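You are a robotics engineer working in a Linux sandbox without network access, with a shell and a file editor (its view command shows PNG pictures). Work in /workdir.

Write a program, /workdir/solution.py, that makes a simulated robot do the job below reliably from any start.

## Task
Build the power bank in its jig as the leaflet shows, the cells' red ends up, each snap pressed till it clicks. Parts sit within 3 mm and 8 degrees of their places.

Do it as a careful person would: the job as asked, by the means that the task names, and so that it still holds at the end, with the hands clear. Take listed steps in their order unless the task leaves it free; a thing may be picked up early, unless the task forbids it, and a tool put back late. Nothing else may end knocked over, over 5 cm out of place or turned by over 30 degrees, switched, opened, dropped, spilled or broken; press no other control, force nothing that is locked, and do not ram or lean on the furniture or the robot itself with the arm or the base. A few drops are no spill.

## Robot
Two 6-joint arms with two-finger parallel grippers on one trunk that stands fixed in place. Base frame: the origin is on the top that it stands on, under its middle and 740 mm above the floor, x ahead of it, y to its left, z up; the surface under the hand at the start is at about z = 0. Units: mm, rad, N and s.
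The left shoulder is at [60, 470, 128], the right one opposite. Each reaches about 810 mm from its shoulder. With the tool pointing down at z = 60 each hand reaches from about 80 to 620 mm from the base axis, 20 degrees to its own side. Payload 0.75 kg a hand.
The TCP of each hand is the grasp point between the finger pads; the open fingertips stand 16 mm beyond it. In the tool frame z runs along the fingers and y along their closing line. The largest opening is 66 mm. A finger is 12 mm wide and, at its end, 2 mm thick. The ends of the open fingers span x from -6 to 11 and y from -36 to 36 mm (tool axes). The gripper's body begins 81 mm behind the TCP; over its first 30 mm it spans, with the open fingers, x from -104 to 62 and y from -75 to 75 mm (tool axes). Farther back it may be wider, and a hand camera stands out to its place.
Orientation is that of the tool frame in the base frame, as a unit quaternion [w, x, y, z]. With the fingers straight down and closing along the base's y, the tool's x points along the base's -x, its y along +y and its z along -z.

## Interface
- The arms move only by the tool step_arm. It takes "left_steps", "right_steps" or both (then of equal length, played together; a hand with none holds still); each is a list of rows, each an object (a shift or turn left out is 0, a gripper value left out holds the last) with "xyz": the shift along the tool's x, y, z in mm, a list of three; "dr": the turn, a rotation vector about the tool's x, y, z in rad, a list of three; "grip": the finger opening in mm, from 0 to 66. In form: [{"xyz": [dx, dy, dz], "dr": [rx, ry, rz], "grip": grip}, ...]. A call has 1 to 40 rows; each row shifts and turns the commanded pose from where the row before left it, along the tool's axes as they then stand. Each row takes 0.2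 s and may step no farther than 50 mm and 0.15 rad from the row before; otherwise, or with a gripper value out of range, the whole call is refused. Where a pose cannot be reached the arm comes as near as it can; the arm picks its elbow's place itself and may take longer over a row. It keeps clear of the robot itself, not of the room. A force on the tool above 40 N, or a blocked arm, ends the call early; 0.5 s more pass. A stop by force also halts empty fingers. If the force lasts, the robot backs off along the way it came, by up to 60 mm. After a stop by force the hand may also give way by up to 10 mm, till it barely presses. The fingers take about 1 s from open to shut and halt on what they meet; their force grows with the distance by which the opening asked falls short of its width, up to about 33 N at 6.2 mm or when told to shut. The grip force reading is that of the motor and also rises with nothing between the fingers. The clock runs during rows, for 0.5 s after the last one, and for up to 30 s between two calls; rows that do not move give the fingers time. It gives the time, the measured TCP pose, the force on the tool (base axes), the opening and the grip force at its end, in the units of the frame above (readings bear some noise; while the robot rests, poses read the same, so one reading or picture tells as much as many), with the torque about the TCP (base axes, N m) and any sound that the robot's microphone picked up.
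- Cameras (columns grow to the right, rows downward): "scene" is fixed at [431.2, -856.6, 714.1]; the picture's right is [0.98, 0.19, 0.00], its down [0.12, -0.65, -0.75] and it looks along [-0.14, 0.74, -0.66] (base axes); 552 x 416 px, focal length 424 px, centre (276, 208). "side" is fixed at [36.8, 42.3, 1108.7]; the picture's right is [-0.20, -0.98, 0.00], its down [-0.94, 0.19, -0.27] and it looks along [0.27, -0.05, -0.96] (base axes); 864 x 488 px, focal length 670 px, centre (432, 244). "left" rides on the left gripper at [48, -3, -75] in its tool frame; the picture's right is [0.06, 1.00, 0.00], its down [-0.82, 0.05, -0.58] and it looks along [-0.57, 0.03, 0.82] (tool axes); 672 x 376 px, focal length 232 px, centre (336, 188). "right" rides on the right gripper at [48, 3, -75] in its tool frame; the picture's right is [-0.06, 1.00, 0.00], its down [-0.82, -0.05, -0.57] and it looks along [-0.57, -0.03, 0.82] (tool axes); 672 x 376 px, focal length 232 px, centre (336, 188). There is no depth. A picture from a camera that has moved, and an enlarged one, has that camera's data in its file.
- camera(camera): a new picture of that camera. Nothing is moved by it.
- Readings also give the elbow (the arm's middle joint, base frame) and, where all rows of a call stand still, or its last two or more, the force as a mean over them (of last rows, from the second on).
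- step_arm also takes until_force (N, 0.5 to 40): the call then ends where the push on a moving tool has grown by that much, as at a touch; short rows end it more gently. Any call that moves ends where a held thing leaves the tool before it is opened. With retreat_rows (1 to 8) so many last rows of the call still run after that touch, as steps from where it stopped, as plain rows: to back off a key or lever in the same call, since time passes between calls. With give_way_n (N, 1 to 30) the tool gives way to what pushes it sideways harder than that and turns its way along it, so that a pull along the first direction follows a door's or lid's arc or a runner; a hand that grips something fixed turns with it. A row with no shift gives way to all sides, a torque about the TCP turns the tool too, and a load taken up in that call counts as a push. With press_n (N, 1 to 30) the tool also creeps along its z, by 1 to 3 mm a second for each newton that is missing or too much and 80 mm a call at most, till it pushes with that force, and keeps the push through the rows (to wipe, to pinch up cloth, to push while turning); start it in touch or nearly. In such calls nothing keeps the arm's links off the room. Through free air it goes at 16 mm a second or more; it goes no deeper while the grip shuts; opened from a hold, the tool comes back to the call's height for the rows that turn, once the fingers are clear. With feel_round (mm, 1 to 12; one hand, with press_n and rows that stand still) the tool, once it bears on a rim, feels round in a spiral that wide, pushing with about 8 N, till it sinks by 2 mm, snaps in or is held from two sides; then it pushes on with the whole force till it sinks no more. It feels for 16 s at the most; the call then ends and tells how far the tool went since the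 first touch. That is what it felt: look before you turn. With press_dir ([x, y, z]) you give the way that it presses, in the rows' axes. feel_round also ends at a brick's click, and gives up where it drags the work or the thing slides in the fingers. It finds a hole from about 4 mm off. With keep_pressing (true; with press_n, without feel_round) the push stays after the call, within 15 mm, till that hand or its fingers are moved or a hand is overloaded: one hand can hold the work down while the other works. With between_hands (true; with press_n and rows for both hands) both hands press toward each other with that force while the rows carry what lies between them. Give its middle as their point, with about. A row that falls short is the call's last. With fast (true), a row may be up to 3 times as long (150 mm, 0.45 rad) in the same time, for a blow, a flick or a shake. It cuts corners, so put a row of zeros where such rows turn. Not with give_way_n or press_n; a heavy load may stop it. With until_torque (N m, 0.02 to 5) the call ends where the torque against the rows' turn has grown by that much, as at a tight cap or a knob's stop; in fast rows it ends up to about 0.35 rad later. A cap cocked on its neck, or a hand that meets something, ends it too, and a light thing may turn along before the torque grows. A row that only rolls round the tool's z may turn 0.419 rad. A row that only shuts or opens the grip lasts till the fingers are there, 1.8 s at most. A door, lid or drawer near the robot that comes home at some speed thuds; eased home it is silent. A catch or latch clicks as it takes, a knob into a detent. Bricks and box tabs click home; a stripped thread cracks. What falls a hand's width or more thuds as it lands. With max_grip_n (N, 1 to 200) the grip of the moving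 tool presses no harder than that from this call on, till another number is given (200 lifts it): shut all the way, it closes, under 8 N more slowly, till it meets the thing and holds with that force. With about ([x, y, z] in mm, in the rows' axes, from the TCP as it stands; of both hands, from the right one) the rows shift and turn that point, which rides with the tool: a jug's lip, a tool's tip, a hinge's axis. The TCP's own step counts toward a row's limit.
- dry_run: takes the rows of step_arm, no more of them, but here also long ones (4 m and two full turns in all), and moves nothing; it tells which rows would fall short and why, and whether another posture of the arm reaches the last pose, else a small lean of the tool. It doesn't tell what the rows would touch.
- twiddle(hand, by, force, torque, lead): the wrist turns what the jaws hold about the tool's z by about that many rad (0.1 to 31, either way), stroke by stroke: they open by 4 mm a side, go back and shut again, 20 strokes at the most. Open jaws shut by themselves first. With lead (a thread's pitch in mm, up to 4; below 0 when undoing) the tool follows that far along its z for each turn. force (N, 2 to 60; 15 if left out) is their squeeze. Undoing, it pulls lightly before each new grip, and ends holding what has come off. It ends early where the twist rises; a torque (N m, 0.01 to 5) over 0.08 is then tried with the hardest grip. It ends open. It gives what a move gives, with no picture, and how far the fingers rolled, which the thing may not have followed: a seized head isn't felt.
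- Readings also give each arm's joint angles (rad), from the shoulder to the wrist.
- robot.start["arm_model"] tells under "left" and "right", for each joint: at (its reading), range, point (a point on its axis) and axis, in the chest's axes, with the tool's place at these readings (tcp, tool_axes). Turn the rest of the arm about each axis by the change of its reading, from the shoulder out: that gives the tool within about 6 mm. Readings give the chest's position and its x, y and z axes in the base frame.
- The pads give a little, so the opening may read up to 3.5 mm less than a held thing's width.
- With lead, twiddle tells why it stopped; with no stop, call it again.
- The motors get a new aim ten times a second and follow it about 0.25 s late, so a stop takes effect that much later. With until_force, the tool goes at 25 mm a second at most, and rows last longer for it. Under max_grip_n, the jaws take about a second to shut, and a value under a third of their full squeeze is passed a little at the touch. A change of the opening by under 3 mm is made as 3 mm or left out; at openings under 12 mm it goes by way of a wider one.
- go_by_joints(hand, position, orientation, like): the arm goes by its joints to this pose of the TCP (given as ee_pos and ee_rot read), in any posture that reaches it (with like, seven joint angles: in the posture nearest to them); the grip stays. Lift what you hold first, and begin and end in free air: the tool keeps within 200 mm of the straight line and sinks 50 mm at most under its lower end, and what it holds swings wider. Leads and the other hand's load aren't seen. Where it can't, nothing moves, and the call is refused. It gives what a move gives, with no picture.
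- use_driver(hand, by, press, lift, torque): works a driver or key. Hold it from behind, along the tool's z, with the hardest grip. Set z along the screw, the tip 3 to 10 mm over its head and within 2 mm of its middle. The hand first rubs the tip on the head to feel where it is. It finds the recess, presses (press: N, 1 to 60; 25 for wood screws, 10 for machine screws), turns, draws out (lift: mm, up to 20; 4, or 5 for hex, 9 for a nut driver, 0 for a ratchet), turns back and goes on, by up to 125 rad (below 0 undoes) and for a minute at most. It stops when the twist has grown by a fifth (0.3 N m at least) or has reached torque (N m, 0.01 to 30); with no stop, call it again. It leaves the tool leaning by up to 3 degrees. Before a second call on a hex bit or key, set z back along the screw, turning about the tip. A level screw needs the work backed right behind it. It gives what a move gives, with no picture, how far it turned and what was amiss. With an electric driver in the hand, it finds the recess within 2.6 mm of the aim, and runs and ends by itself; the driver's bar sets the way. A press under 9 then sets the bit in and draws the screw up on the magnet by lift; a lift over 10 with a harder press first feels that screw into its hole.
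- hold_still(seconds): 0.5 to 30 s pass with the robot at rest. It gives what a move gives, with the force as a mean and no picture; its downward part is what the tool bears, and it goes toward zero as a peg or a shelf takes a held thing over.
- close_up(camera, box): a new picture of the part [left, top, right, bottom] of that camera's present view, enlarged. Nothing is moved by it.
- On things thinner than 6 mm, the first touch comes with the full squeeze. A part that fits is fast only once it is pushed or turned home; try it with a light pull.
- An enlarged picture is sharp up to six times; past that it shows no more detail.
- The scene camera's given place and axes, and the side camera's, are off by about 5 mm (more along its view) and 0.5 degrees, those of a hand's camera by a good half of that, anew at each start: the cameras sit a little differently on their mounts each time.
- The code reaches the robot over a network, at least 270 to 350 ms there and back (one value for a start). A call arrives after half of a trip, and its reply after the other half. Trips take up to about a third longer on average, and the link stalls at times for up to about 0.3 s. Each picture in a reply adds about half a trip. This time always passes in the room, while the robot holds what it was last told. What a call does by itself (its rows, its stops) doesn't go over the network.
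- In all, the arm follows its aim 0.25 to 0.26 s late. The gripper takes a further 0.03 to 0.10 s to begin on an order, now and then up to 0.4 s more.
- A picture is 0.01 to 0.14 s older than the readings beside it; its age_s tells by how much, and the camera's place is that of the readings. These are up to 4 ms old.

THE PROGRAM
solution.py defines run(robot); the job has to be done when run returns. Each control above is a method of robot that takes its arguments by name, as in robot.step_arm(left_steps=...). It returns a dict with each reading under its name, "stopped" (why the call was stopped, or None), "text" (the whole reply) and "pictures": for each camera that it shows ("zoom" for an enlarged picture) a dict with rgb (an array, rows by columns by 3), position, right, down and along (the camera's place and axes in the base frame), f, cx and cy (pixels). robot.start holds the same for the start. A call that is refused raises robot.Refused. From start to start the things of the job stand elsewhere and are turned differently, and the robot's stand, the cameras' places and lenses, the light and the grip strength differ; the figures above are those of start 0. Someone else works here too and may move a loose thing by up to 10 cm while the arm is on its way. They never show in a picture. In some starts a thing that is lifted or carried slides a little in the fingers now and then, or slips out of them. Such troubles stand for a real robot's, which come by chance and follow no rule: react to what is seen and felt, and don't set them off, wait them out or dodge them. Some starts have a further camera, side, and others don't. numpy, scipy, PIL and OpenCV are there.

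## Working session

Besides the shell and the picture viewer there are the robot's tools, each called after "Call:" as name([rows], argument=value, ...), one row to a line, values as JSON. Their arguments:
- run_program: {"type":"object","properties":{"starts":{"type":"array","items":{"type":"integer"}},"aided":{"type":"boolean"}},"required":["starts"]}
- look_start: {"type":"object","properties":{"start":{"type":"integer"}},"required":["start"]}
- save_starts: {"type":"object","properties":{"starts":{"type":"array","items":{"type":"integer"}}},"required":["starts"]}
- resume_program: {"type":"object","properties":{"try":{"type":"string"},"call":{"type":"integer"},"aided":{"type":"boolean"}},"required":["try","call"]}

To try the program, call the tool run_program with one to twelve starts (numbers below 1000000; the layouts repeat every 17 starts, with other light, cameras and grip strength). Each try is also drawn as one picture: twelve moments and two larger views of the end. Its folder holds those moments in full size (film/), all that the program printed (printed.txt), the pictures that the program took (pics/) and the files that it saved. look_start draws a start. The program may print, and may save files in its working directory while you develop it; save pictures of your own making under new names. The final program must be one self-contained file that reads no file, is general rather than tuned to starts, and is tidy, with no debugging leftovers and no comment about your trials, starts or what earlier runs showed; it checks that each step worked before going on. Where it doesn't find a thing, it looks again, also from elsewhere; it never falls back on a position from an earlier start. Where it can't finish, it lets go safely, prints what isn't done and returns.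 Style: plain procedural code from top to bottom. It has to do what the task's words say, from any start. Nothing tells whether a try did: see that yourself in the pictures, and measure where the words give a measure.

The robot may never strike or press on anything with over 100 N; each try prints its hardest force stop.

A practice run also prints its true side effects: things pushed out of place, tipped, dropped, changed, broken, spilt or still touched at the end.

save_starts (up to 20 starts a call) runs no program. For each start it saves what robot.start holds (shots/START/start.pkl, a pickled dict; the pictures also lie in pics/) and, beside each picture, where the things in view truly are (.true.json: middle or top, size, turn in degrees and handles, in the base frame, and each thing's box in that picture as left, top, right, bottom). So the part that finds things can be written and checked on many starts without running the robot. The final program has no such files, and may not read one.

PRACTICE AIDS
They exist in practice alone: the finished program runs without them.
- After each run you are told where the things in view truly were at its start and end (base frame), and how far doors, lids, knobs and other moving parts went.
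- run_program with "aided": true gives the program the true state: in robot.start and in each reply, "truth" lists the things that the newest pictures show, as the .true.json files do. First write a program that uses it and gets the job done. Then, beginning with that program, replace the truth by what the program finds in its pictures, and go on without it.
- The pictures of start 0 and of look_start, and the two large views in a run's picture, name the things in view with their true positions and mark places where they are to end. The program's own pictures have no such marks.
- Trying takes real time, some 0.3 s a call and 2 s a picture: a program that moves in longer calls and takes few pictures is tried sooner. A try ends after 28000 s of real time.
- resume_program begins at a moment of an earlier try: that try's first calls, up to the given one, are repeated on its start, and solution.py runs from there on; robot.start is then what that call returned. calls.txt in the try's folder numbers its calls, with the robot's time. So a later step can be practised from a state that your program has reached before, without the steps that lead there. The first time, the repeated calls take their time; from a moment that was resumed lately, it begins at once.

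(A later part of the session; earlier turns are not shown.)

```bash
cd /workdir && cat src/30_vision.py src/40_arm.py
```

```text
# ---------------------------------------------------------------- fitting shapes to the edges in pictures

def make_view(picture, pose, gain):
    return Record(rgb=cv2.transform(picture["rgb"], np.diag(gain)), pose=pose, f=picture["f"],
                  centre=np.array([picture["cx"], picture["cy"]]), fingers=[])


def project(view, points):
    local = apply(inverse(view.pose), points)
    return local[..., :2] / np.maximum(local[..., 2:], 1.0) * view.f + view.centre


def rays_of(view, pixels):
    return unit(np.c_[(pixels - view.centre) / view.f, np.ones(len(pixels))]) @ view.pose[:3, :3].T


def at_height(view, pixels, z):
    rays = rays_of(view, np.atleast_2d(pixels))
    return view.pose[:3, 3] + rays * ((z - view.pose[2, 3]) / np.minimum(rays[:, 2:], -0.05))


def in_picture(view, pixels, margin=3):
    return ((pixels > margin) & (pixels < np.array(view.rgb.shape[1::-1]) - margin)).all(-1)


def pixel_size(view, item):
    return max(apply(inverse(view.pose), middle_of(item))[2], 30.0) / view.f


def cutout(view, item, margin, finest):
    """The part of a picture round a thing, with pixels not much finer than asked for (both in mm)."""
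    size, pixels = pixel_size(view, item), project(view, corners_of(item))
    bounds, shrink = np.array(view.rgb.shape[1::-1]), max(1, int(finest / size))
    pad = 1.4 * margin / size + 12 * shrink
    low = np.clip(pixels.min(0) - pad, 0, bounds - 8 * shrink).astype(int)
    count = np.maximum((np.minimum(pixels.max(0) + pad, bounds) - low) // shrink, 8).astype(int)
    rgb = view.rgb[low[1]:low[1] + count[1] * shrink, low[0]:low[0] + count[0] * shrink]
    return Record(rgb=cv2.resize(rgb, count.tolist(), interpolation=cv2.INTER_AREA).astype(np.float32), pose=view.pose,
                  f=view.f / shrink, centre=(view.centre - low) / shrink, fingers=view.fingers, slopes={})


def read(image, pixels):
    grid = (pixels - 0.5).astype(np.float32)
    return cv2.remap(image, grid[..., 0], grid[..., 1], cv2.INTER_LINEAR, borderMode=cv2.BORDER_CONSTANT)


def slopes(view, blur):
    """Colour steps along columns and rows, relative to the brightness there."""
    blur = 0.8 * 1.5 ** max(0, round(math.log(blur / 0.8, 1.5)))
    if blur not in view.slopes:
        smooth = cv2.GaussianBlur(view.rgb, (0, 0), blur)
        level = cv2.GaussianBlur(view.rgb.mean(2), (0, 0), 2 * blur + 2)[..., None] + 25
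        gain = 2.5 * math.hypot(blur, 0.9) / 8 / level
        view.slopes[blur] = [cv2.Sobel(smooth, -1, dx, 1 - dx) * gain for dx in (1, 0)]
    return view.slopes[blur]


def expected_edges(view, item, others, most=700):
    """The edge samples of a thing that should show in a picture, with the colour step across each."""
    samples = item.shape.samples
    eye = view.pose[:3, 3]
    to_eye = apply(inverse(item.pose), eye) - samples[:, :3]
    first, second = (samples[:, 6:9] * to_eye).sum(1) > 0, (samples[:, 9:] * to_eye).sum(1) > 0
    sharp = (samples[:, 6:9] * samples[:, 9:]).sum(1) < 0.75
    samples = samples[(first != second) | (first & second & sharp)]
    samples = samples[in_picture(view, project(view, apply(item.pose, samples[:, :3])))]
    samples = samples[np.linspace(0, len(samples) - 1, min(most, len(samples))).astype(int)]
    if len(samples) < 8:
        return None
    points = apply(item.pose, samples[:, :3])
    pixels = project(view, points)
    along = project(view, points + samples[:, 3:6] @ item.pose[:3, :3].T) - pixels
    across = unit(along[:, ::-1] * [1, -1])
    depth = norm(points - eye, axis=1)
    sides = np.vstack([pixels + 1.3 * across, pixels - 1.3 * across])
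    distance, colour, owner = cast(eye, rays_of(view, sides), [item] + list(others) + view.fingers)
    distance, colour, owner = distance.reshape(2, -1), colour.reshape(2, -1, 3), owner.reshape(2, -1)
    step = (colour[0] - colour[1]) / (colour.mean((0, 2))[:, None] + 25)
    nearer = distance < depth * (1 - 5 / view.f) - 0.5
    hidden = nearer.all(0) | (nearer & (owner != 0)).any(0)
    shows = ~hidden & (norm(step, axis=1) > 0.25) & (owner == 0).any(0)
    if shows.sum() < 8:
        return None
    return Record(points=samples[shows, :3], across=across[shows], hue=unit(step[shows]),
                  weight=np.minimum(norm(along[shows], axis=1) / 4, 1) * np.minimum(norm(step[shows], axis=1), 1))


def edge_strength(view, edges, pixels, blur):
    """How well the picture shows each edge (rows) at the given pixels (columns), from 0 to 1."""
    by_column, by_row = (read(image, pixels) for image in slopes(view, blur))
    step = by_column * edges.across[:, None, :1] + by_row * edges.across[:, None, 1:]
    fitting = np.einsum("nkc,nc->nk", step, edges.hue.astype(np.float32))
    fitting = np.maximum(1.6 * fitting - 0.6 * norm(step, axis=2), 0)
    return fitting / (fitting + 0.25)


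def coarse_search(views, item, others, reach, yaws, step):
    """Slides and turns a thing over the table; gives the pose in which its edges show best."""
    ticks = np.arange(-math.ceil(reach / step), math.ceil(reach / step) + 1) * step
    shifts = np.array([(x, y, 0) for x in ticks for y in ticks if math.hypot(x, y) <= reach + step / 2])
    views = [cutout(view, item, reach + item.shape.radius * max(np.abs(yaws)), 0.6 * step) for view in views]
    best = (0.0, item.pose)
    for yaw in yaws:
        pose, scores, total = turned(item, yaw).pose, np.zeros(len(shifts)), 3.0
        for view in views:
            edges = expected_edges(view, thing(item.shape, pose), others, most=260 if len(views) == 1 else 130)
            if edges is not None:
                pixels = project(view, apply(pose, edges.points)[:, None] + shifts)
                scores += edges.weight @ edge_strength(view, edges, pixels, 0.7 * step / pixel_size(view, item))
                total += edges.weight.sum()
        if scores.max() / total > best[0]:
            best = (scores.max() / total, nudge(pose, np.r_[shifts[scores.argmax()], 0, 0, 0]))
    return best[1]


def match_edges(view, edges, pose, reach):
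    """For each edge sample: how far across it the picture's edge lies (pixels), and how clear that is."""
    offsets = np.linspace(-reach, reach, 2 * min(math.ceil(reach), 12) + 1)
    pixels = project(view, apply(pose, edges.points))
    strength = edge_strength(view, edges, pixels[:, None] + edges.across[:, None] * offsets[:, None], reach / 8)
    peaks = np.zeros_like(strength)
    inner = strength[:, 1:-1]
    peaks[:, 1:-1] = inner * (inner >= strength[:, :-2]) * (inner > strength[:, 2:])
    best = np.clip((peaks * (1 - 0.5 * (offsets / reach) ** 2)).argmax(1), 1, len(offsets) - 2)
    rows = np.arange(len(best))
    before, at, after = (strength[rows, best + k] for k in (-1, 0, 1))
    between = np.clip((after - before) / (2 * (2 * at - before - after) + 1e-6), -0.5, 0.5)
    return offsets[best] + between * (offsets[1] - offsets[0]), peaks[rows, best]


def edge_jacobian(view, edges, pose):
    points = apply(pose, edges.points)
    local = apply(inverse(view.pose), points)
    pull = np.c_[edges.across, -(edges.across * local[:, :2]).sum(1) / local[:, 2]] * view.f / local[:, 2:]
    pull = pull @ view.pose[:3, :3].T
    return np.c_[pull, np.cross(points - pose[:3, 3], pull)]


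def fit(views, item, others, prior, reach=3.0, mean=None):
    """Refines the pose of a thing; gives the pose, the share of its edges that agree, and the covariance.

    prior holds standard deviations (or a covariance) about mean; reach is how far off the edges may be, in mm.
    """
    pose, views = item.pose, [cutout(view, item, 2 * reach, reach / 7) for view in views]
    mean = pose if mean is None else mean
    stiffness = np.diag(1 / prior ** 2) if prior.ndim == 1 else np.linalg.inv(prior)
    normal, agree, total = stiffness, 0.0, 0.0
    for stage, share in enumerate((1, 0.8, 0.55, 0.35, 0.2, 0, 0)):
        if stage in (0, 3, 5):
            expected = [expected_edges(view, thing(item.shape, pose), others) for view in views]
        found = []
        for view, edges in zip(views, expected):
            if edges is not None:
                size = pixel_size(view, item)
                span = max(share * reach / size, 0.6 / size, 2.5)
                offset, clear = match_edges(view, edges, pose, span)
                found.append((edge_jacobian(view, edges, pose), offset, clear, edges.weight, np.full(len(clear), span)))
        if not found:
            return Record(pose=item.pose, quality=0.0, support=0.0, covariance=np.linalg.inv(stiffness))
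        jacobian, offset, clear, weight, span = (np.concatenate(column) for column in zip(*found))
        change, away = np.zeros(6), difference(pose, mean)
        for width in (0.6, 0.4, 0.3, 0.25):
            miss = (offset - jacobian @ change) / (width * span)
            trust = weight * clear * (clear > 0.12) / (1 + miss ** 2) ** 2 / (0.35 * span) ** 2
            normal = jacobian.T @ (jacobian * trust[:, None]) + stiffness
            change = np.linalg.solve(normal, jacobian.T @ (trust * offset) - stiffness @ away)
        pose = nudge(pose, change)
        agree = weight @ ((clear > 0.2) & (abs(offset - jacobian @ change) < 0.6 * span))
        total = weight.sum()
    return Record(pose=pose, quality=agree / (total + 1), support=agree, covariance=np.linalg.inv(normal))


# ---------------------------------------------------------------- the arms
# The joints are read with a fixed error each (offsets) and stop short of their command by their friction (lag).

JOINTS = [0, 1, 3, 4, 5, 6]
USUAL_LAG = {1: np.array([2, 6, 1, 1.5, 4, 2.5]) / 1000, -1: np.array([-2.8, 0, -13, -1.5, -3, -2]) / 1000}
SHOULDER_LAG_PER_MM = {1: -0.019e-3, -1: -0.092e-3}
SHAKE = np.array([8, 0, 0, 0, 14, 0]) / 1000
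STIFFNESS = np.array([43, 265, 227, 10.4, 37, 10.4]) * 1000  # N mm for each rad between command and joint


def read_pose(reply, name):
    w, x, y, z = reply[name + "_ee_rot"]
    return frame(reply[name + "_ee_pos"], Rotation.from_quat([x, y, z, w]).as_matrix())


def squared_up(columns):
    return Rotation.from_matrix(np.array(columns, float).T).as_matrix()


def camera_pose(picture):
    return frame(picture["position"], squared_up([picture["right"], picture["down"], picture["along"]]))


def make_arm(robot, name):
    model, picture = robot.start["arm_model"][name], robot.start["pictures"][name]
    chest = np.array(robot.start["chest position"])
    arm = Record(robot=robot, name=name, zero=np.array(model["at"])[JOINTS], limits=np.array(model["range"])[JOINTS],
                 axes=unit(np.array(model["axis"])[JOINTS]), points=np.array(model["point"])[JOINTS] + chest,
                 tool=frame(chest + model["tcp"], squared_up(model["tool_axes"])),
                 errors=np.zeros(11), offsets=np.zeros(6), flange=np.eye(4), lens=picture, gain=colour_gain(picture),
                 held=None, hold=None, in_hand=None, origin=None, width=0.0, span=66.0, snaps=0, command=None, sides=np.zeros(6),
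                 lag={side: lag.copy() for side, lag in USUAL_LAG.items()})
    arm.joints = arm.zero.copy()
    arm.mount = inverse(read_pose(robot.start, name)) @ camera_pose(picture)
    take_readings(arm, robot.start)
    arm.rest = joints_for(arm, frame(arm.points[1] + (200, 0, 120), DOWN))
    return arm


def chain(arm, joints):
    """The tool's pose, and the axis and a point of each joint."""
    motion, axes, points = np.eye(4), np.empty((6, 3)), np.empty((6, 3))
    for k in range(6):
        axes[k], points[k] = motion[:3, :3] @ arm.axes[k], apply(motion, arm.points[k])
        rotation = turn(arm.axes[k] * (joints[k] - arm.zero[k]))
        motion = motion @ frame(arm.points[k] - rotation @ arm.points[k], rotation)
    return motion @ arm.tool, axes, points


def jacobian_of(pose, axes, points):
    return np.vstack([np.cross(axes, pose[:3, 3] - points).T, axes.T])


def solve_joints(arm, pose, near):
    """The joint angles for a pose, found from those nearby; None if there are none."""
    joints = np.array(near, float)
    for _ in range(30):
        now, axes, points = chain(arm, joints)
        step = np.linalg.solve(jacobian_of(now, axes, points) + 1e-9 * np.eye(6), difference(pose, now))
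        joints += step * min(1, 0.5 / (abs(step).max() + 1e-12))
        if abs(step).max() < 1e-4:
            return joints
    return None


def tool_at(arm, joints):
    """Where the tool truly is when the joints read like this."""
    return chain(arm, joints + arm.offsets)[0] @ arm.flange


def tool_of(arm):
    return tool_at(arm, arm.joints)


def joints_for(arm, pose, near=None):
    """The readings that put the tool truly at a pose; None if they lie at the edge of the arm's range or beyond."""
    pose = pose @ inverse(arm.flange)
    if near is None:
        wrist = apply(pose, -200 * Z) - arm.points[1]
        if norm(wrist) > 600:
            return None
        joints = solve_joints(arm, pose, [math.atan2(wrist[1], wrist[0]) * arm.axes[0, 2], 0.2, 1.3, 0, 1.5, 0])
        if joints is not None:
            joints[5] = (joints[5] - arm.offsets[5] + math.pi) % (2 * math.pi) - math.pi + arm.offsets[5]
    else:
        joints = solve_joints(arm, pose, near + arm.offsets)
    if joints is None:
        return None
    joints -= arm.offsets
    inside = (joints > arm.limits[:, 0] + 0.06).all() and (joints < arm.limits[:, 1] - 0.06).all()
    return joints if inside and joints[2] > 0.3 and joints[4] > 0.25 else None


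def reach_for(arm, pose, near=None):
    joints = joints_for(arm, pose, near)
    if joints is None:
        raise Setback("the %s arm does not reach there" % arm.name)
    return joints


def take_readings(arm, reply):
    angles = np.array(reply[arm.name + "_joint angles"])[JOINTS]
    joints = solve_joints(arm, read_pose(reply, arm.name), angles)
    arm.joints = angles if joints is None else joints
    arm.opening = reply[arm.name + "_opening"]
    arm.reply = reply


def rows_between(start, goal):
    shift, rotation = goal[:3, 3] - start[:3, 3], turn_vector(start[:3, :3].T @ goal[:3, :3])
    count = max(1, math.ceil(norm(shift) / 48), math.ceil(norm(rotation) / 0.145))
    return [{"xyz": (shift @ start[:3, :3] @ turn(rotation * k / count) / count).tolist(), "dr": (rotation / count).tolist()}
            for k in range(count)]


def ask(arm, control, **arguments):
    """Calls a control of the robot, and counts the snaps that were heard meanwhile."""
    try:
        reply = getattr(arm.robot, control)(**arguments)
    except arm.robot.Refused as refusal:
        arm.command = None
        raise Setback("the robot refused: %s" % refusal)
    arm.snaps += "snap" in str(reply.get("heard"))
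    return reply


def has_load(arm):
    return arm.held is not None and arm.opening > arm.width - 5


def play(arm, rows, may_stop=False):
    """Sends rows to the arm; False if the arm did not run them as told."""
    for first in range(0, len(rows), 40):
        reply = ask(arm, "step_arm", **{arm.name + "_steps": rows[first:first + 40]})
        take_readings(arm, reply)
        stopped = reply["stopped"] or "out of reach" in reply["text"]
        if stopped:
            arm.command = None
        if arm.held is not None and ("left the tool" in str(stopped) or not has_load(arm)):
            item, arm.held = arm.held, None
            item.pose = tool_of(arm) @ arm.in_hand
            raise Setback("the %s slipped out of the hand" % item.shape.name)
        if stopped and not may_stop:
            raise Setback("the %s arm was stopped: %s" % (arm.name, stopped))
        if stopped:
            return False
    return True


def regain_command(arm):
    """Gives the arm an absolute aim, so that later rows start from a known command."""
    pose = chain(arm, arm.joints)[0]
    x, y, z, w = Rotation.from_matrix(pose[:3, :3]).as_quat()
    like = np.insert(arm.joints, 2, 0.0).tolist()
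    take_readings(arm, ask(arm, "go_by_joints", hand=arm.name, position=pose[:3, 3].tolist(), orientation=[w, x, y, z], like=like))
    arm.command, arm.sides = pose, np.zeros(6)


def lag_of(arm, joints, sides):
    """How far the command lies from each joint while it moves to the given side."""
    lag = np.where(sides > 0, arm.lag[1], arm.lag[-1])
    lever = norm((chain(arm, joints)[0][:3, 3] - arm.points[1])[:2])
    lag[1] += SHOULDER_LAG_PER_MM[1 if sides[1] > 0 else -1] * lever
    return lag


def rows_for(arm, commands):
    rows = []
    for command in commands:
        goal = chain(arm, command)[0]
        rows += rows_between(arm.command, goal)
        arm.command = goal
    return rows


def follow(arm, path, free=True):
    """Runs through a list of joint readings, commanding each joint ahead of its aim by its lag."""
    commands, aims, sides = [command_of(arm)], arm.joints.copy(), np.zeros(6)
    for joints in path:
        moving = abs(joints - aims) > 7e-4
        sides = np.where(moving, np.sign(joints - aims), sides)
        lag, slack = lag_of(arm, joints, sides), commands[-1] - aims
        if (abs(lag - slack) * moving).max() > 0.008 and norm(joints - aims) < 0.08:
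            commands.append(np.where(moving, aims + 0.85 * lag + 0.15 * slack, commands[-1]))
        commands.append(np.where(moving, joints + lag, commands[-1]))
        travel, aims = joints - arm.joints, np.where(moving, joints, aims)
    arm.sides = np.where(sides == 0, arm.sides, sides)
    send(arm, commands[1:])
    for k in range(6):
        if free and 0.005 < travel[k] * sides[k] < 0.25:
            arm.lag[sides[k]][k] += 0.25 * np.clip(aims[k] - arm.joints[k], -0.01, 0.01)


def joint_path(arm, start, goal):
    """Joint readings along an even swing of all joints."""
    poses = [tool_at(arm, start + (goal - start) * share) for share in np.linspace(0, 1, 7)]
    steps = np.array([difference(b, a) for a, b in zip(poses, poses[1:])])
    count = math.floor(6 * max(norm(steps[:, :3], axis=1).max() / 40, norm(steps[:, 3:], axis=1).max() / 0.135))
    shares = np.cumsum([0.4] + [1] * count + [0.5, 0.2])
    return [start + (goal - start) * share / shares[-1] for share in shares]


def levers_of(arm, point):
    """How far a point of the tool moves for each rad of each joint."""
    tool, axes, points = chain(arm, arm.joints + arm.offsets)
    return np.cross(axes, apply(tool, point) - points)


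def miss_of(arm, tool, point):
    return apply(tool_of(arm), point) - apply(tool, point)


def command_of(arm):
    if arm.command is None:
        regain_command(arm)
    return solve_joints(arm, arm.command, arm.joints)


def send(arm, commands):
    play(arm, rows_for(arm, commands) + [{}])


def move_to(arm, tool, stride=16, free=True):
    """Moves the tool in a straight line."""
    start, path = tool_of(arm), [arm.joints]
    change = difference(tool, start)
    count = max(1, math.ceil(norm(change[:3]) / stride), math.ceil(norm(change[3:]) / 0.12))
    for k in range(1, count + 1):
        path.append(reach_for(arm, nudge(start, change * k / count), path[-1]))
    follow(arm, path[1:], free)


def trim(arm, tool, point, sideways, upward):
    """Brings a point of the tool within so many mm of its aim, shaking the base and the wrist loose from their friction."""
    play_of = (lag_of(arm, arm.joints, np.ones(6)) - lag_of(arm, arm.joints, -np.ones(6))) / 2
    command = command_of(arm) - arm.sides * play_of * [1, 0.8, 0.8, 1, 1, 1]
    for attempt in range(7):
        levers, change = levers_of(arm, point), np.zeros(6)
        change[[0, 1, 4]] = np.linalg.solve(levers[[0, 1, 4]].T, -miss_of(arm, tool, point))
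        height = abs(change[1] * levers[1, 2])
        if norm(change[[0, 4]] @ levers[[0, 4]]) < sideways * (1 + attempt / 8) and height < upward * (1 + attempt / 8):
            break
        command = command + change * (0.8 if attempt else 1) * [1, height > upward, 1, 1, 1, 1]
        shakes = [command + SHAKE * share for share in (1, -0.8, 0.6, -0.45, 0.3, -0.15, 0)]
        if height > upward:
            for shake, lift in zip(shakes, (-play_of[1] - 0.014, -play_of[1] - 0.014, 0, 0.8 * play_of[1], 0.8 * play_of[1])):
                shake[1] += lift
        send(arm, shakes)
        arm.sides = np.zeros(6)


def sink(arm, point, depth):
    """Lowers a point of the tool by the shoulder alone, which keeps it on a known arc."""
    command, arm.sides[1] = command_of(arm), 1
    start = arm.joints[1] + lag_of(arm, arm.joints, np.ones(6))[1]
    send(arm, [np.r_[command[0], start - share * depth / levers_of(arm, point)[1, 2], command[2:]]
               for share in np.linspace(0, 1, 2 + round(depth / 4))])


def over(arm, tool, point, height):
    """The pose from which the shoulder alone lowers the tool into the given one."""
    return tool_at(arm, reach_for(arm, tool, arm.joints) + np.eye(6)[1] * height / levers_of(arm, point)[1, 2])


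def set_grip(arm, opening):
    play(arm, [{"grip": opening}, {}])


def slack_of(arm):
    """The command under which no joint pushes either way."""
    return arm.joints + (lag_of(arm, arm.joints, np.ones(6)) + lag_of(arm, arm.joints, -np.ones(6))) / 2


def press(arm, point, forces):
    """Bears straight down at a point of the tool with each force in turn, till something snaps; then eases off."""
    command_of(arm)
    slack, snaps, give = slack_of(arm), arm.snaps, -levers_of(arm, point)[:, 2] / STIFFNESS
    for force in forces:
        went = play(arm, rows_for(arm, [slack + give * force] * 3), may_stop=True)
        note("  press", force, apply(tool_of(arm), point), arm.reply[arm.name + "_force"], arm.reply.get("heard"), arm.reply["stopped"])
        if arm.snaps > snaps or not went:
            break
    command_of(arm)
    send(arm, [slack_of(arm)])
    arm.sides = np.zeros(6)
```

```bash
cd /workdir && cat src/50_eyes.py src/52_calibrate.py src/55_find.py
```

```text
# ---------------------------------------------------------------- looking with the hand cameras

CLEAR_SIGHT = turn(Y * -13 * DEG) @ Z  # in the tool's axes: from the camera past the fingers


def colour_gain(picture):
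    """The factors that give the table its usual colour in the pictures of a camera."""
    pixels = picture["rgb"].reshape(-1, 3).astype(np.float32)
    red, green, blue = pixels.T
    table = (green > 1.08 * red) & (green > 1.03 * blue) & (green > 60)
    return np.float32(TABLE) / np.median(pixels[table if table.mean() > 0.03 else green > 60], axis=0)


def place_view(view):
    """Sets where a picture was taken from, by the present calibration of its arm."""
    arm = view.arm
    view.tool = tool_at(arm, view.joints)
    view.pose = view.tool @ arm.mount
    view.fingers = fingers(view.tool, view.opening)
    return view


def look(arm, points=None):
    """An enlarged picture from the hand's camera: of the given points, or of all that lies past the fingers."""
    size = np.array(arm.lens["rgb"].shape[1::-1])
    middle, half = size * [0.5, 0.29], size * 0.29
    if points is not None:
        whole = Record(pose=tool_of(arm) @ arm.mount, f=arm.lens["f"], centre=np.array([arm.lens["cx"], arm.lens["cy"]]))
        pixels = np.clip(project(whole, points), 0, size)
        half = size / 2 * np.clip((np.ptp(pixels, axis=0) / size).max(), 0.2, 1)
        middle = np.clip((pixels.max(0) + pixels.min(0)) / 2, half, size - half)
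    box = np.round(np.r_[middle - half, middle + half]).astype(int).tolist()
    picture = ask(arm, "close_up", camera=arm.name, box=box)["pictures"]["zoom"]
    view = make_view(picture, None, arm.gain)
    view.arm, view.joints, view.opening, view.jig = arm, arm.joints, arm.opening, None
    return place_view(view)


def viewpoint(arm, target, distance, lean, swing=0.0, roll=0.0):
    """The tool's pose for looking at a point from the arm's own side, or from so far round it."""
    away = target - arm.points[1]
    rotation = turn(Z * (math.atan2(away[1], away[0]) + swing)) @ turn(Y * -lean) @ turn(Z * roll) @ turn(Y * 13 * DEG) @ DOWN
    return frame(target - rotation @ (CLEAR_SIGHT * distance + arm.mount[:3, 3]), rotation)

# ---------------------------------------------------------------- calibrating the arms against the jig

def fit_mount(arm, views):
    """Finds where the camera sits on the hand, from the fingertips in its pictures."""
    wedges = shape(*[solid((np.array(WEDGE) + Y * views[0].opening / 2) * [1, side, 1], (30, 35, 30), 1.0) for side in SIDES])
    wedges.samples = wedges.samples[wedges.samples[:, 2] > -8]
    own = [Record(**{**vars(view), "pose": arm.mount, "fingers": []}) for view in views[:4]]
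    pose = np.eye(4)
    for reach in (6.0, 2.0):
        result = fit(own, thing(wedges, pose), [], np.r_[4, 4, 4, 0.01 * DEG, 0.01 * DEG, 0.2 * DEG], reach, np.eye(4))
        pose = result.pose
    arm.mount = arm.first_mount = inverse(pose) @ arm.mount
    for view in views:
        place_view(view)


def fit_jig(view, pose, reach):
    """Fits the jig in one picture, without relying on how the camera is turned."""
    step = max(1.0, reach / 10)
    pose = coarse_search([view], thing(JIG, pose), [], reach, np.array([0] if reach < 10 else [-6, -3, 0, 3, 6]) * DEG, step)
    for span in (3 * step, 2.0):
        result = fit([view], thing(JIG, pose), [], spread(20, 20, 5, 5), span)
        pose = result.pose
    result.view = view
    result.score = result.quality * min(result.support / 150, 1) * math.sqrt(colour_match(view, thing(JIG, pose), []))
    return result


def note_jig(scene, result):
    """Notes in a picture where the jig lies in the camera's axes."""
    view = result.view
    lever = np.eye(6)
    lever[:3, 3:] = np.cross(np.eye(3), result.pose[:3, 3] - view.pose[:3, 3]).T
    noise = 4 * result.covariance + lever @ np.diag(spread(0.3, 0.3, 0.1, 0.1) ** 2) @ lever.T
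    view.jig, view.trust = inverse(view.pose) @ result.pose, np.linalg.inv(np.linalg.cholesky(noise))
    scene.sights.append(Record(arm=view.arm, joints=view.joints, jig=view.jig, trust=view.trust))


def adjust(scene):
    """Solves for the errors of the joints and of the mounts that make all pictures of the jig agree."""
    arms, seen, jig = scene.arms, scene.sights, scene.jig.pose
    doubt = np.r_[[2.5 * DEG] * 6, 0.6, 0.6, 0.6, [0.35 * DEG] * 2]

    def settle(values):
        for arm, own in zip(arms, values[3:].reshape(len(arms), -1)):
            arm.errors, arm.offsets, arm.flange = own, own[:6], frame(own[6:9])
            arm.mount = frame(TIP, turn(np.r_[own[9:], 0])) @ frame(-TIP) @ arm.first_mount
        return flat(values[0], values[1], 0, values[2])

    def misses(values):
        pose = settle(values)
        return np.concatenate([view.trust @ difference(tool_at(view.arm, view.joints) @ view.arm.mount @ view.jig, pose)
                               for view in seen] + [arm.errors / doubt for arm in arms])

    first = np.concatenate([[jig[0, 3], jig[1, 3], yaw_of(jig)]] + [arm.errors for arm in arms])
    scale = np.r_[5, 5, 0.02, np.tile(doubt, len(arms))]
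    scene.jig.pose = settle(least_squares(misses, first, loss="soft_l1", f_scale=2.0, x_scale=scale, xtol=1e-4, ftol=1e-3).x)


def spot_jig(views):
    """The best fit of the jig in pictures from an arm that is not calibrated yet."""
    results = []
    for view in views:
        plan, low = colour_plan([view], SOOT, 14)
        for pose in patches(plan, 1, low, np.array([0, 0, 95, 54]), np.array([0, 0, 135, 90]), np.arange(-180, 0, 8) * DEG, 3):
            results.append(fit_jig(view, pose, 20))
    return sorted(results, key=lambda result: -result.score)

# ---------------------------------------------------------------- finding things by their colour and outline

GRID = 2.5  # mm for each pixel of a plan of the table


def colour_gap(rgb, colour):
    ratio = np.log((rgb + 20) / (colour + 20))
    level = ratio.mean(-1)
    return ((ratio - level[..., None]) ** 2).sum(-1) + 0.08 * level ** 2


def colour_plan(views, colour, height, ignored=()):
    """A plan of how much the pictures show a colour at a height, with the place of the plan's first pixel."""
    outlines = [at_height(view, np.array(view.rgb.shape[1::-1]) * [(0, 0), (1, 0), (1, 1), (0, 1)], height) for view in views]
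    low = np.maximum(np.vstack(outlines).min(0)[:2], (-250, -720))
    size = np.maximum((np.minimum(np.vstack(outlines).max(0)[:2], (850, 720)) - low) / GRID, 8).astype(int)
    total, seen = np.zeros(size[::-1], np.float32), np.zeros(size[::-1], np.float32)
    colour = np.float32(colour)
    tolerance = 0.4 * max(colour_gap(np.float32(TABLE), colour), colour_gap(np.float32(TABLE), np.float32(STEEL)))
    for view, outline in zip(views, outlines):
        small = cv2.resize(view.rgb, None, fx=0.5, fy=0.5, interpolation=cv2.INTER_AREA).astype(np.float32)
        alike = np.exp(-colour_gap(small, colour) / tolerance).astype(np.float32)
        clear = np.ones_like(alike)
        for points in [apply(item.pose, piece.points) for item in view.fingers + list(ignored) for piece in item.shape.solids]:
            if apply(inverse(view.pose), points)[:, 2].min() > 5:
                cv2.fillConvexPoly(clear, cv2.convexHull(np.round(project(view, points) / 2).astype(np.int32)), 0)
        warp = cv2.getPerspectiveTransform(np.float32(project(view, outline) / 2 - 0.5), np.float32((outline[:, :2] - low) / GRID))
        clear = cv2.erode(clear, np.ones((5, 5)))
        total += cv2.warpPerspective(alike * clear, warp, tuple(size.tolist()))
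        seen += cv2.warpPerspective(clear, warp, tuple(size.tolist()))
    return total / np.maximum(seen, 1), low


def table_outline(views):
    """The convex outline of the table top, as far as the pictures show it."""
    plan, low = colour_plan(views, TABLE, 0)
    rows, columns = np.nonzero(cv2.erode(np.uint8(plan > 0.45), np.ones((7, 7))))
    return low + GRID * cv2.convexHull(np.c_[columns, rows].astype(np.int32))[:, 0]


def open_ground(size, low, scene, aloft=False):
    """A plan that is 1 where a loose thing may lie: on the table, or aloft on the work."""
    plan = np.zeros(size, np.float32)
    outlines = [(corners_of(scene.jig)[:, :2] if aloft else scene.table, 1)]
    outlines += [(corners_of(item)[:, :2], 0) for item in scene.loose]
    for item in [] if aloft else scene.fixtures:
        for piece in item.shape.solids:
            points = apply(item.pose, piece.points)
            if item.shape is LEAFLET:
                points = np.vstack([points, points + 400 * item.pose[:3, 1]])
            if item.shape not in (TRAY, RACK) and points[:, 2].max() > 9:
                outlines.append((points[:, :2], 0))
    for points, value in outlines:
        cv2.fillConvexPoly(plan, cv2.convexHull(np.round((points - low) / GRID).astype(np.int32)), value)
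    return plan


def patch_kernel(inner, outer, yaw):
    """Gives the mean over a turned rectangle, less that over its surround; both are (x, y, length, width)."""
    count = math.ceil((norm(outer[:2]) + norm(outer[2:]) / 2) / GRID)
    x, y = np.meshgrid(*[np.arange(-count, count + 1) * GRID] * 2)
    along, across = x * math.cos(yaw) + y * math.sin(yaw), y * math.cos(yaw) - x * math.sin(yaw)
    inside, within = ((abs(along - r[0]) <= r[2] / 2) & (abs(across - r[1]) <= r[3] / 2) for r in (inner, outer))
    return np.float32(inside / inside.sum() - 0.7 * (within & ~inside) / (within & ~inside).sum())


def patches(plan, free, low, inner, outer, yaws, most):
    """The places and turns at which a rectangle stands out of a plan, the clearest first."""
    scores = np.array([cv2.filter2D(plan, -1, patch_kernel(inner, outer, yaw), borderType=cv2.BORDER_CONSTANT) for yaw in yaws])
    best, found = scores.max(0) * free, []
    while len(found) < most and best.max() > 0.04:
        row, column = np.unravel_index(best.argmax(), best.shape)
        found.append(flat(*(low + GRID * np.array([column, row])), 0, yaws[scores[:, row, column].argmax()]))
        cv2.circle(best, (int(column), int(row)), int(max(0.8 * min(inner[2:]), 16) / GRID), 0, -1)
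    return found


def hunches(views, model, rest, scene, known, most):
    """Poses in which the colours that no known thing accounts for suggest that a part lies."""
    length, width, height = np.ptp(apply(rest, model.corners), axis=0)
    middle = apply(rest, model.middle)[2]
    marks = [(model.colour, middle + (0 if model is CELL else 0.35 * height), np.array([0, 0, length, width]))]
    yaws = [0.0] if abs(length - width) < 2 else np.arange(0, 360 if model is CIRCUIT else 180, 10) * DEG
    if model is CELL and height > 60:
        marks.append((WHITE, middle + height / 2, np.array([0, 0, 13, 13])))
    if model is EMITTER:
        marks.append(((232, 232, 165), middle + height / 2, np.array([0, 0, 10, 10])))
    if model is CIRCUIT:
        marks.append((PORT, middle + height / 2, np.array([-19, 0, 13, 25])))
    poses, aloft = [], middle - height / 2 > 15
    ignored = [item for item in scene.fixtures if item.shape in (MAST, ARM_BASE)] + known + ([] if aloft else scene.built)
    for colour, level, inner in marks:
        plan, low = colour_plan(views, colour, level, ignored)
        free = open_ground(plan.shape, low, scene, aloft)
        poses.append(patches(plan * free, free, low, inner, inner + [0, 0, 20, 20], yaws, most))
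    return [found[k] @ rest for k in range(most) for found in poses if k < len(found)]


def fixture_hunches(views, model, scene):
    length, width, height = model.high - model.low
    plan, low = colour_plan(views, CARD if model is CARTON else TABLE, height if model is not LEAFLET else 0)
    free = open_ground(plan.shape, low, scene)
    if model is CARTON:
        return patches(plan, cv2.dilate(free, np.ones((100, 100))), low, np.array([0, 0, length, width]),
                       np.array([0, 0, length + 40, width + 40]), np.arange(0, 180, 6) * DEG, 1)
    if model is LEAFLET:
        return patches(1 - plan, cv2.erode(free, np.ones((40, 40))), low, np.array([0, 55, length, 110]),
                       np.array([0, 35, length + 40, 150]), np.arange(-130, -49, 2) * DEG, 4)
    for item in scene.fixtures:
        cv2.fillConvexPoly(plan, cv2.convexHull(np.round((corners_of(item)[:, :2] - low) / GRID).astype(np.int32)), 1)
    return patches((1 - plan) * free, free, low, np.array([0, 0, length, width]), np.array([0, 0, length + 30, width + 30]),
                   np.arange(-180, 0, 4) * DEG, 3)


def find_fixture(views, model, scene):
    """Finds one of the large things, which no single picture shows whole; None if it is not there."""
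    yaws = [0, math.pi / 2] if model is CARTON else [0]
    best = None
    for item in [turned(thing(model, pose), yaw) for pose in fixture_hunches(views, model, scene) for yaw in yaws]:
        nearest = sorted(views, key=lambda view: -share_shown(view, item) / pixel_size(view, item))[:5]
        turns = np.array([-20, -13, -6, 0, 6, 13, 20] if model is CARTON else [-3, 0, 3]) * DEG
        item.pose = coarse_search(nearest, item, [], 80 if model in (CARTON, LEAFLET) else 35, turns, 7 if model in (CARTON, LEAFLET) else 5)
        for reach in (16, 8):
            result = fit(nearest, item, [], spread(25, 0.1, 0.01, 8), reach)
            item.pose = result.pose
        item.score = result.quality * min(result.support / 120, 1)
        if item.score > (best.score if best else 0.2):
            best = item
    return best


def share_shown(view, item, others=()):
    points = apply(item.pose, item.shape.samples[::max(1, len(item.shape.samples) // 30), :3])
    pixels = project(view, points)
    shown = in_picture(view, pixels)
    if shown.any():
        shown &= cast(view.pose[:3, 3], rays_of(view, pixels), view.fingers + list(others))[0] > norm(points - view.pose[:3, 3], axis=1) - 3
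    return shown.mean()


def colour_match(view, item, others):
    """How well the colours of a thing agree with a picture, from 0 to 1."""
    outline = project(view, corners_of(item))
    pixels = np.stack(np.meshgrid(*[np.linspace(a, b, 36) for a, b in zip(outline.min(0), outline.max(0))]), -1)
    seen, pixels = read(view.rgb, pixels).reshape(-1, 3).astype(float), pixels.reshape(-1, 2)
    _, colour, owner = cast(view.pose[:3, 3], rays_of(view, pixels), [item] + list(others) + view.fingers)
    own = (owner == 0) & in_picture(view, pixels)
    if own.sum() < 20:
        return 0.0
    glares = (0, 0.15, 0.35, 0.6) if item.shape in (CIRCUIT, EMITTER) else (0, 0.12) if item.shape in (CELL, SLEEVE) else (0,)
    shades = (0.5, 1, 1.8, 2.8) if item.shape is SLEEVE else (1, 1.5) if item.shape is CELL else (1,)
    gaps = [colour_gap(seen[own], shade * colour[own] * (1 - glare) + 235 * glare) for glare in glares for shade in shades]
    return np.exp(-np.min(gaps, axis=0) / 0.05).mean()


def neighbours(item, things, distance=110):
    return [other for other in things if other is not item
            and norm(middle_of(other) - middle_of(item)) < distance + item.shape.radius + other.shape.radius]


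def judge(view, item, others, reach, yaws, prior):
    """Searches one picture near a supposed pose; gives the fit with a score from 0 to 1."""
    step = max(1.0, 1.8 * pixel_size(view, item), reach / 12)
    pose = coarse_search([view], item, others, reach, yaws, step)
    result = fit([view], thing(item.shape, pose), others, prior, 2.5 * step, item.pose)
    result.score = result.quality * math.sqrt(colour_match(view, thing(item.shape, result.pose), others))
    result.evidence = result.score ** 2 * result.support
    return result


def examine(views, item, things, reach, yaws, lean=3.0):
    """Fits a thing near its supposed pose in the pictures that show it best; gives it with a score and its evidence."""
    shares = [share_shown(view, item) for view in views]
    ranked = sorted(range(len(views)), key=lambda k: -shares[k] ** 2 / pixel_size(views[k], item))
    views = [views[k] for k in ranked[:4] if shares[k] >= max(0.3, max(shares) - 0.4)]
    others = neighbours(item, things)
    results = [judge(view, item, others, reach, yaws, spread(reach, 8, lean, 10)) for view in views]
    if not results:
        return Record(shape=item.shape, pose=item.pose, score=0.0, evidence=0.0)
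    first = int(np.argmax([result.score for result in results]))
    best, results = results[first], [results[first]]
    for view in views[:first] + views[first + 1:] if best.score > 0.25 else []:
        doubt = best.covariance + np.diag(spread(1.5, 1, 0.5, 0.5) ** 2)
        results.append(judge(view, thing(item.shape, best.pose), others, 8, [0], doubt))
        if results[-1].score > 0.7 * results[0].score:
            best = results[-1]
    scores = [result.score for result in results]
    return Record(shape=item.shape, pose=best.pose, score=(max(scores) + np.mean(scores)) / 2,
                  evidence=sum(result.evidence for result in results) / len(views))


def flips_of(item):
    """The other poses in which a part fills the same space."""
    axes = (X, Y, Z) if item.shape.repeats == 1 else (X,)
    return [item.pose @ frame(item.shape.middle, turn(axis * math.pi)) @ frame(-item.shape.middle) for axis in axes]


def read_lettering(views, sleeve):
    """Which way round the sleeve lies: its lettering is on the -y side, with the wider line nearer to the top."""
    spots = [(side * x, -28.5, z + rise) for z in (49, 35) for side in SIDES for x in range(28, 35) for rise in (-2, 0, 2)]
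    contrasts = []
    for view in sorted(views, key=lambda view: -share_shown(view, sleeve) ** 2 / pixel_size(view, sleeve))[:3]:
        seen, eye = thing(SLEEVE, judge(view, sleeve, [], 6, [0], spread(4, 4, 1, 2)).pose), view.pose[:3, 3]
        for pose in [seen.pose] + flips_of(seen):
            points = apply(pose, spots)
            pixels = project(view, points)
            shown = (in_picture(view, pixels).all() and unit(points[0] - eye) @ pose[:3, 1] > 0.35
                     and (cast(eye, rays_of(view, pixels), view.fingers)[2] < 0).all())
            upper, lower = read(view.rgb, pixels.reshape(2, -1, 2))[..., 0].mean(1)
            contrasts.append((upper - lower - 12) * shown)
    return ([sleeve.pose] + flips_of(sleeve))[np.reshape(contrasts, (-1, 4)).sum(0).argmax()]


def overlap(item, other):
    """Whether the middle of either thing lies within the other."""
    return any(clearance(middle_of(a)[None], [b]) < 0 for a, b in ((item, other), (other, item)))


def sightings(scene, views, model, rests, wanted, guesses=(), lean=3.0, enough=0.52):
    """The parts of one kind that the pictures show in the given rests or near the guessed poses, the surest first."""
    things, sure = obstacles(scene), []
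    found = [examine(views, thing(model, pose), things, 6, [0], lean) for pose in guesses]
    for rest in rests:
        upright = abs(rest[2, 2]) > 0.7
        quarters = range(2) if model is SLEEVE else [0] if model.repeats > 1 and upright else [0, 2]
        yaws = [0] if model.repeats == ROUND and upright else np.array([-18, -12, -6, 0, 6, 12, 18]) * DEG
        known = [other for other in scene.loose + sure if other.shape is model or other.shape is CELL]
        for pose in hunches(views, model, rest, scene, known, wanted - len(sure) + (5 if enough < 1 else 1)) if len(sure) < wanted else []:
            item = thing(model, pose)
            if len(sure) < wanted and not any(overlap(item, other) for other in sure):
                reach = 25 if model in (CELL, SLEEVE) else 15
                tries = [examine(views, turned(item, k * math.pi / 2), things + sure, reach, yaws, lean) for k in quarters]
                best = max(tries, key=lambda seen: seen.score)
                if clearance(middle_of(best)[None], scene.built + scene.loose) > -2 and middle_of(best)[2] > -6:
                    found = sorted(found + [best], key=lambda seen: -seen.evidence)
                    found = [a for k, a in enumerate(found) if not any(same_place(a, b) for b in found[:k])]
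                    sure = [other for other in found if other.score > enough + 0.12 * (model is DISPLAY)]
    for item in found:
        item.score -= 0.1 * sum(phantom.shape is model and same_place(item, phantom) for phantom in scene.phantoms)
    return sorted(found, key=lambda seen: -seen.score)


def same_place(item, other):
    return norm(middle_of(item) - middle_of(other)) < max(14, 0.45 * item.shape.radius) or overlap(item, other)
```

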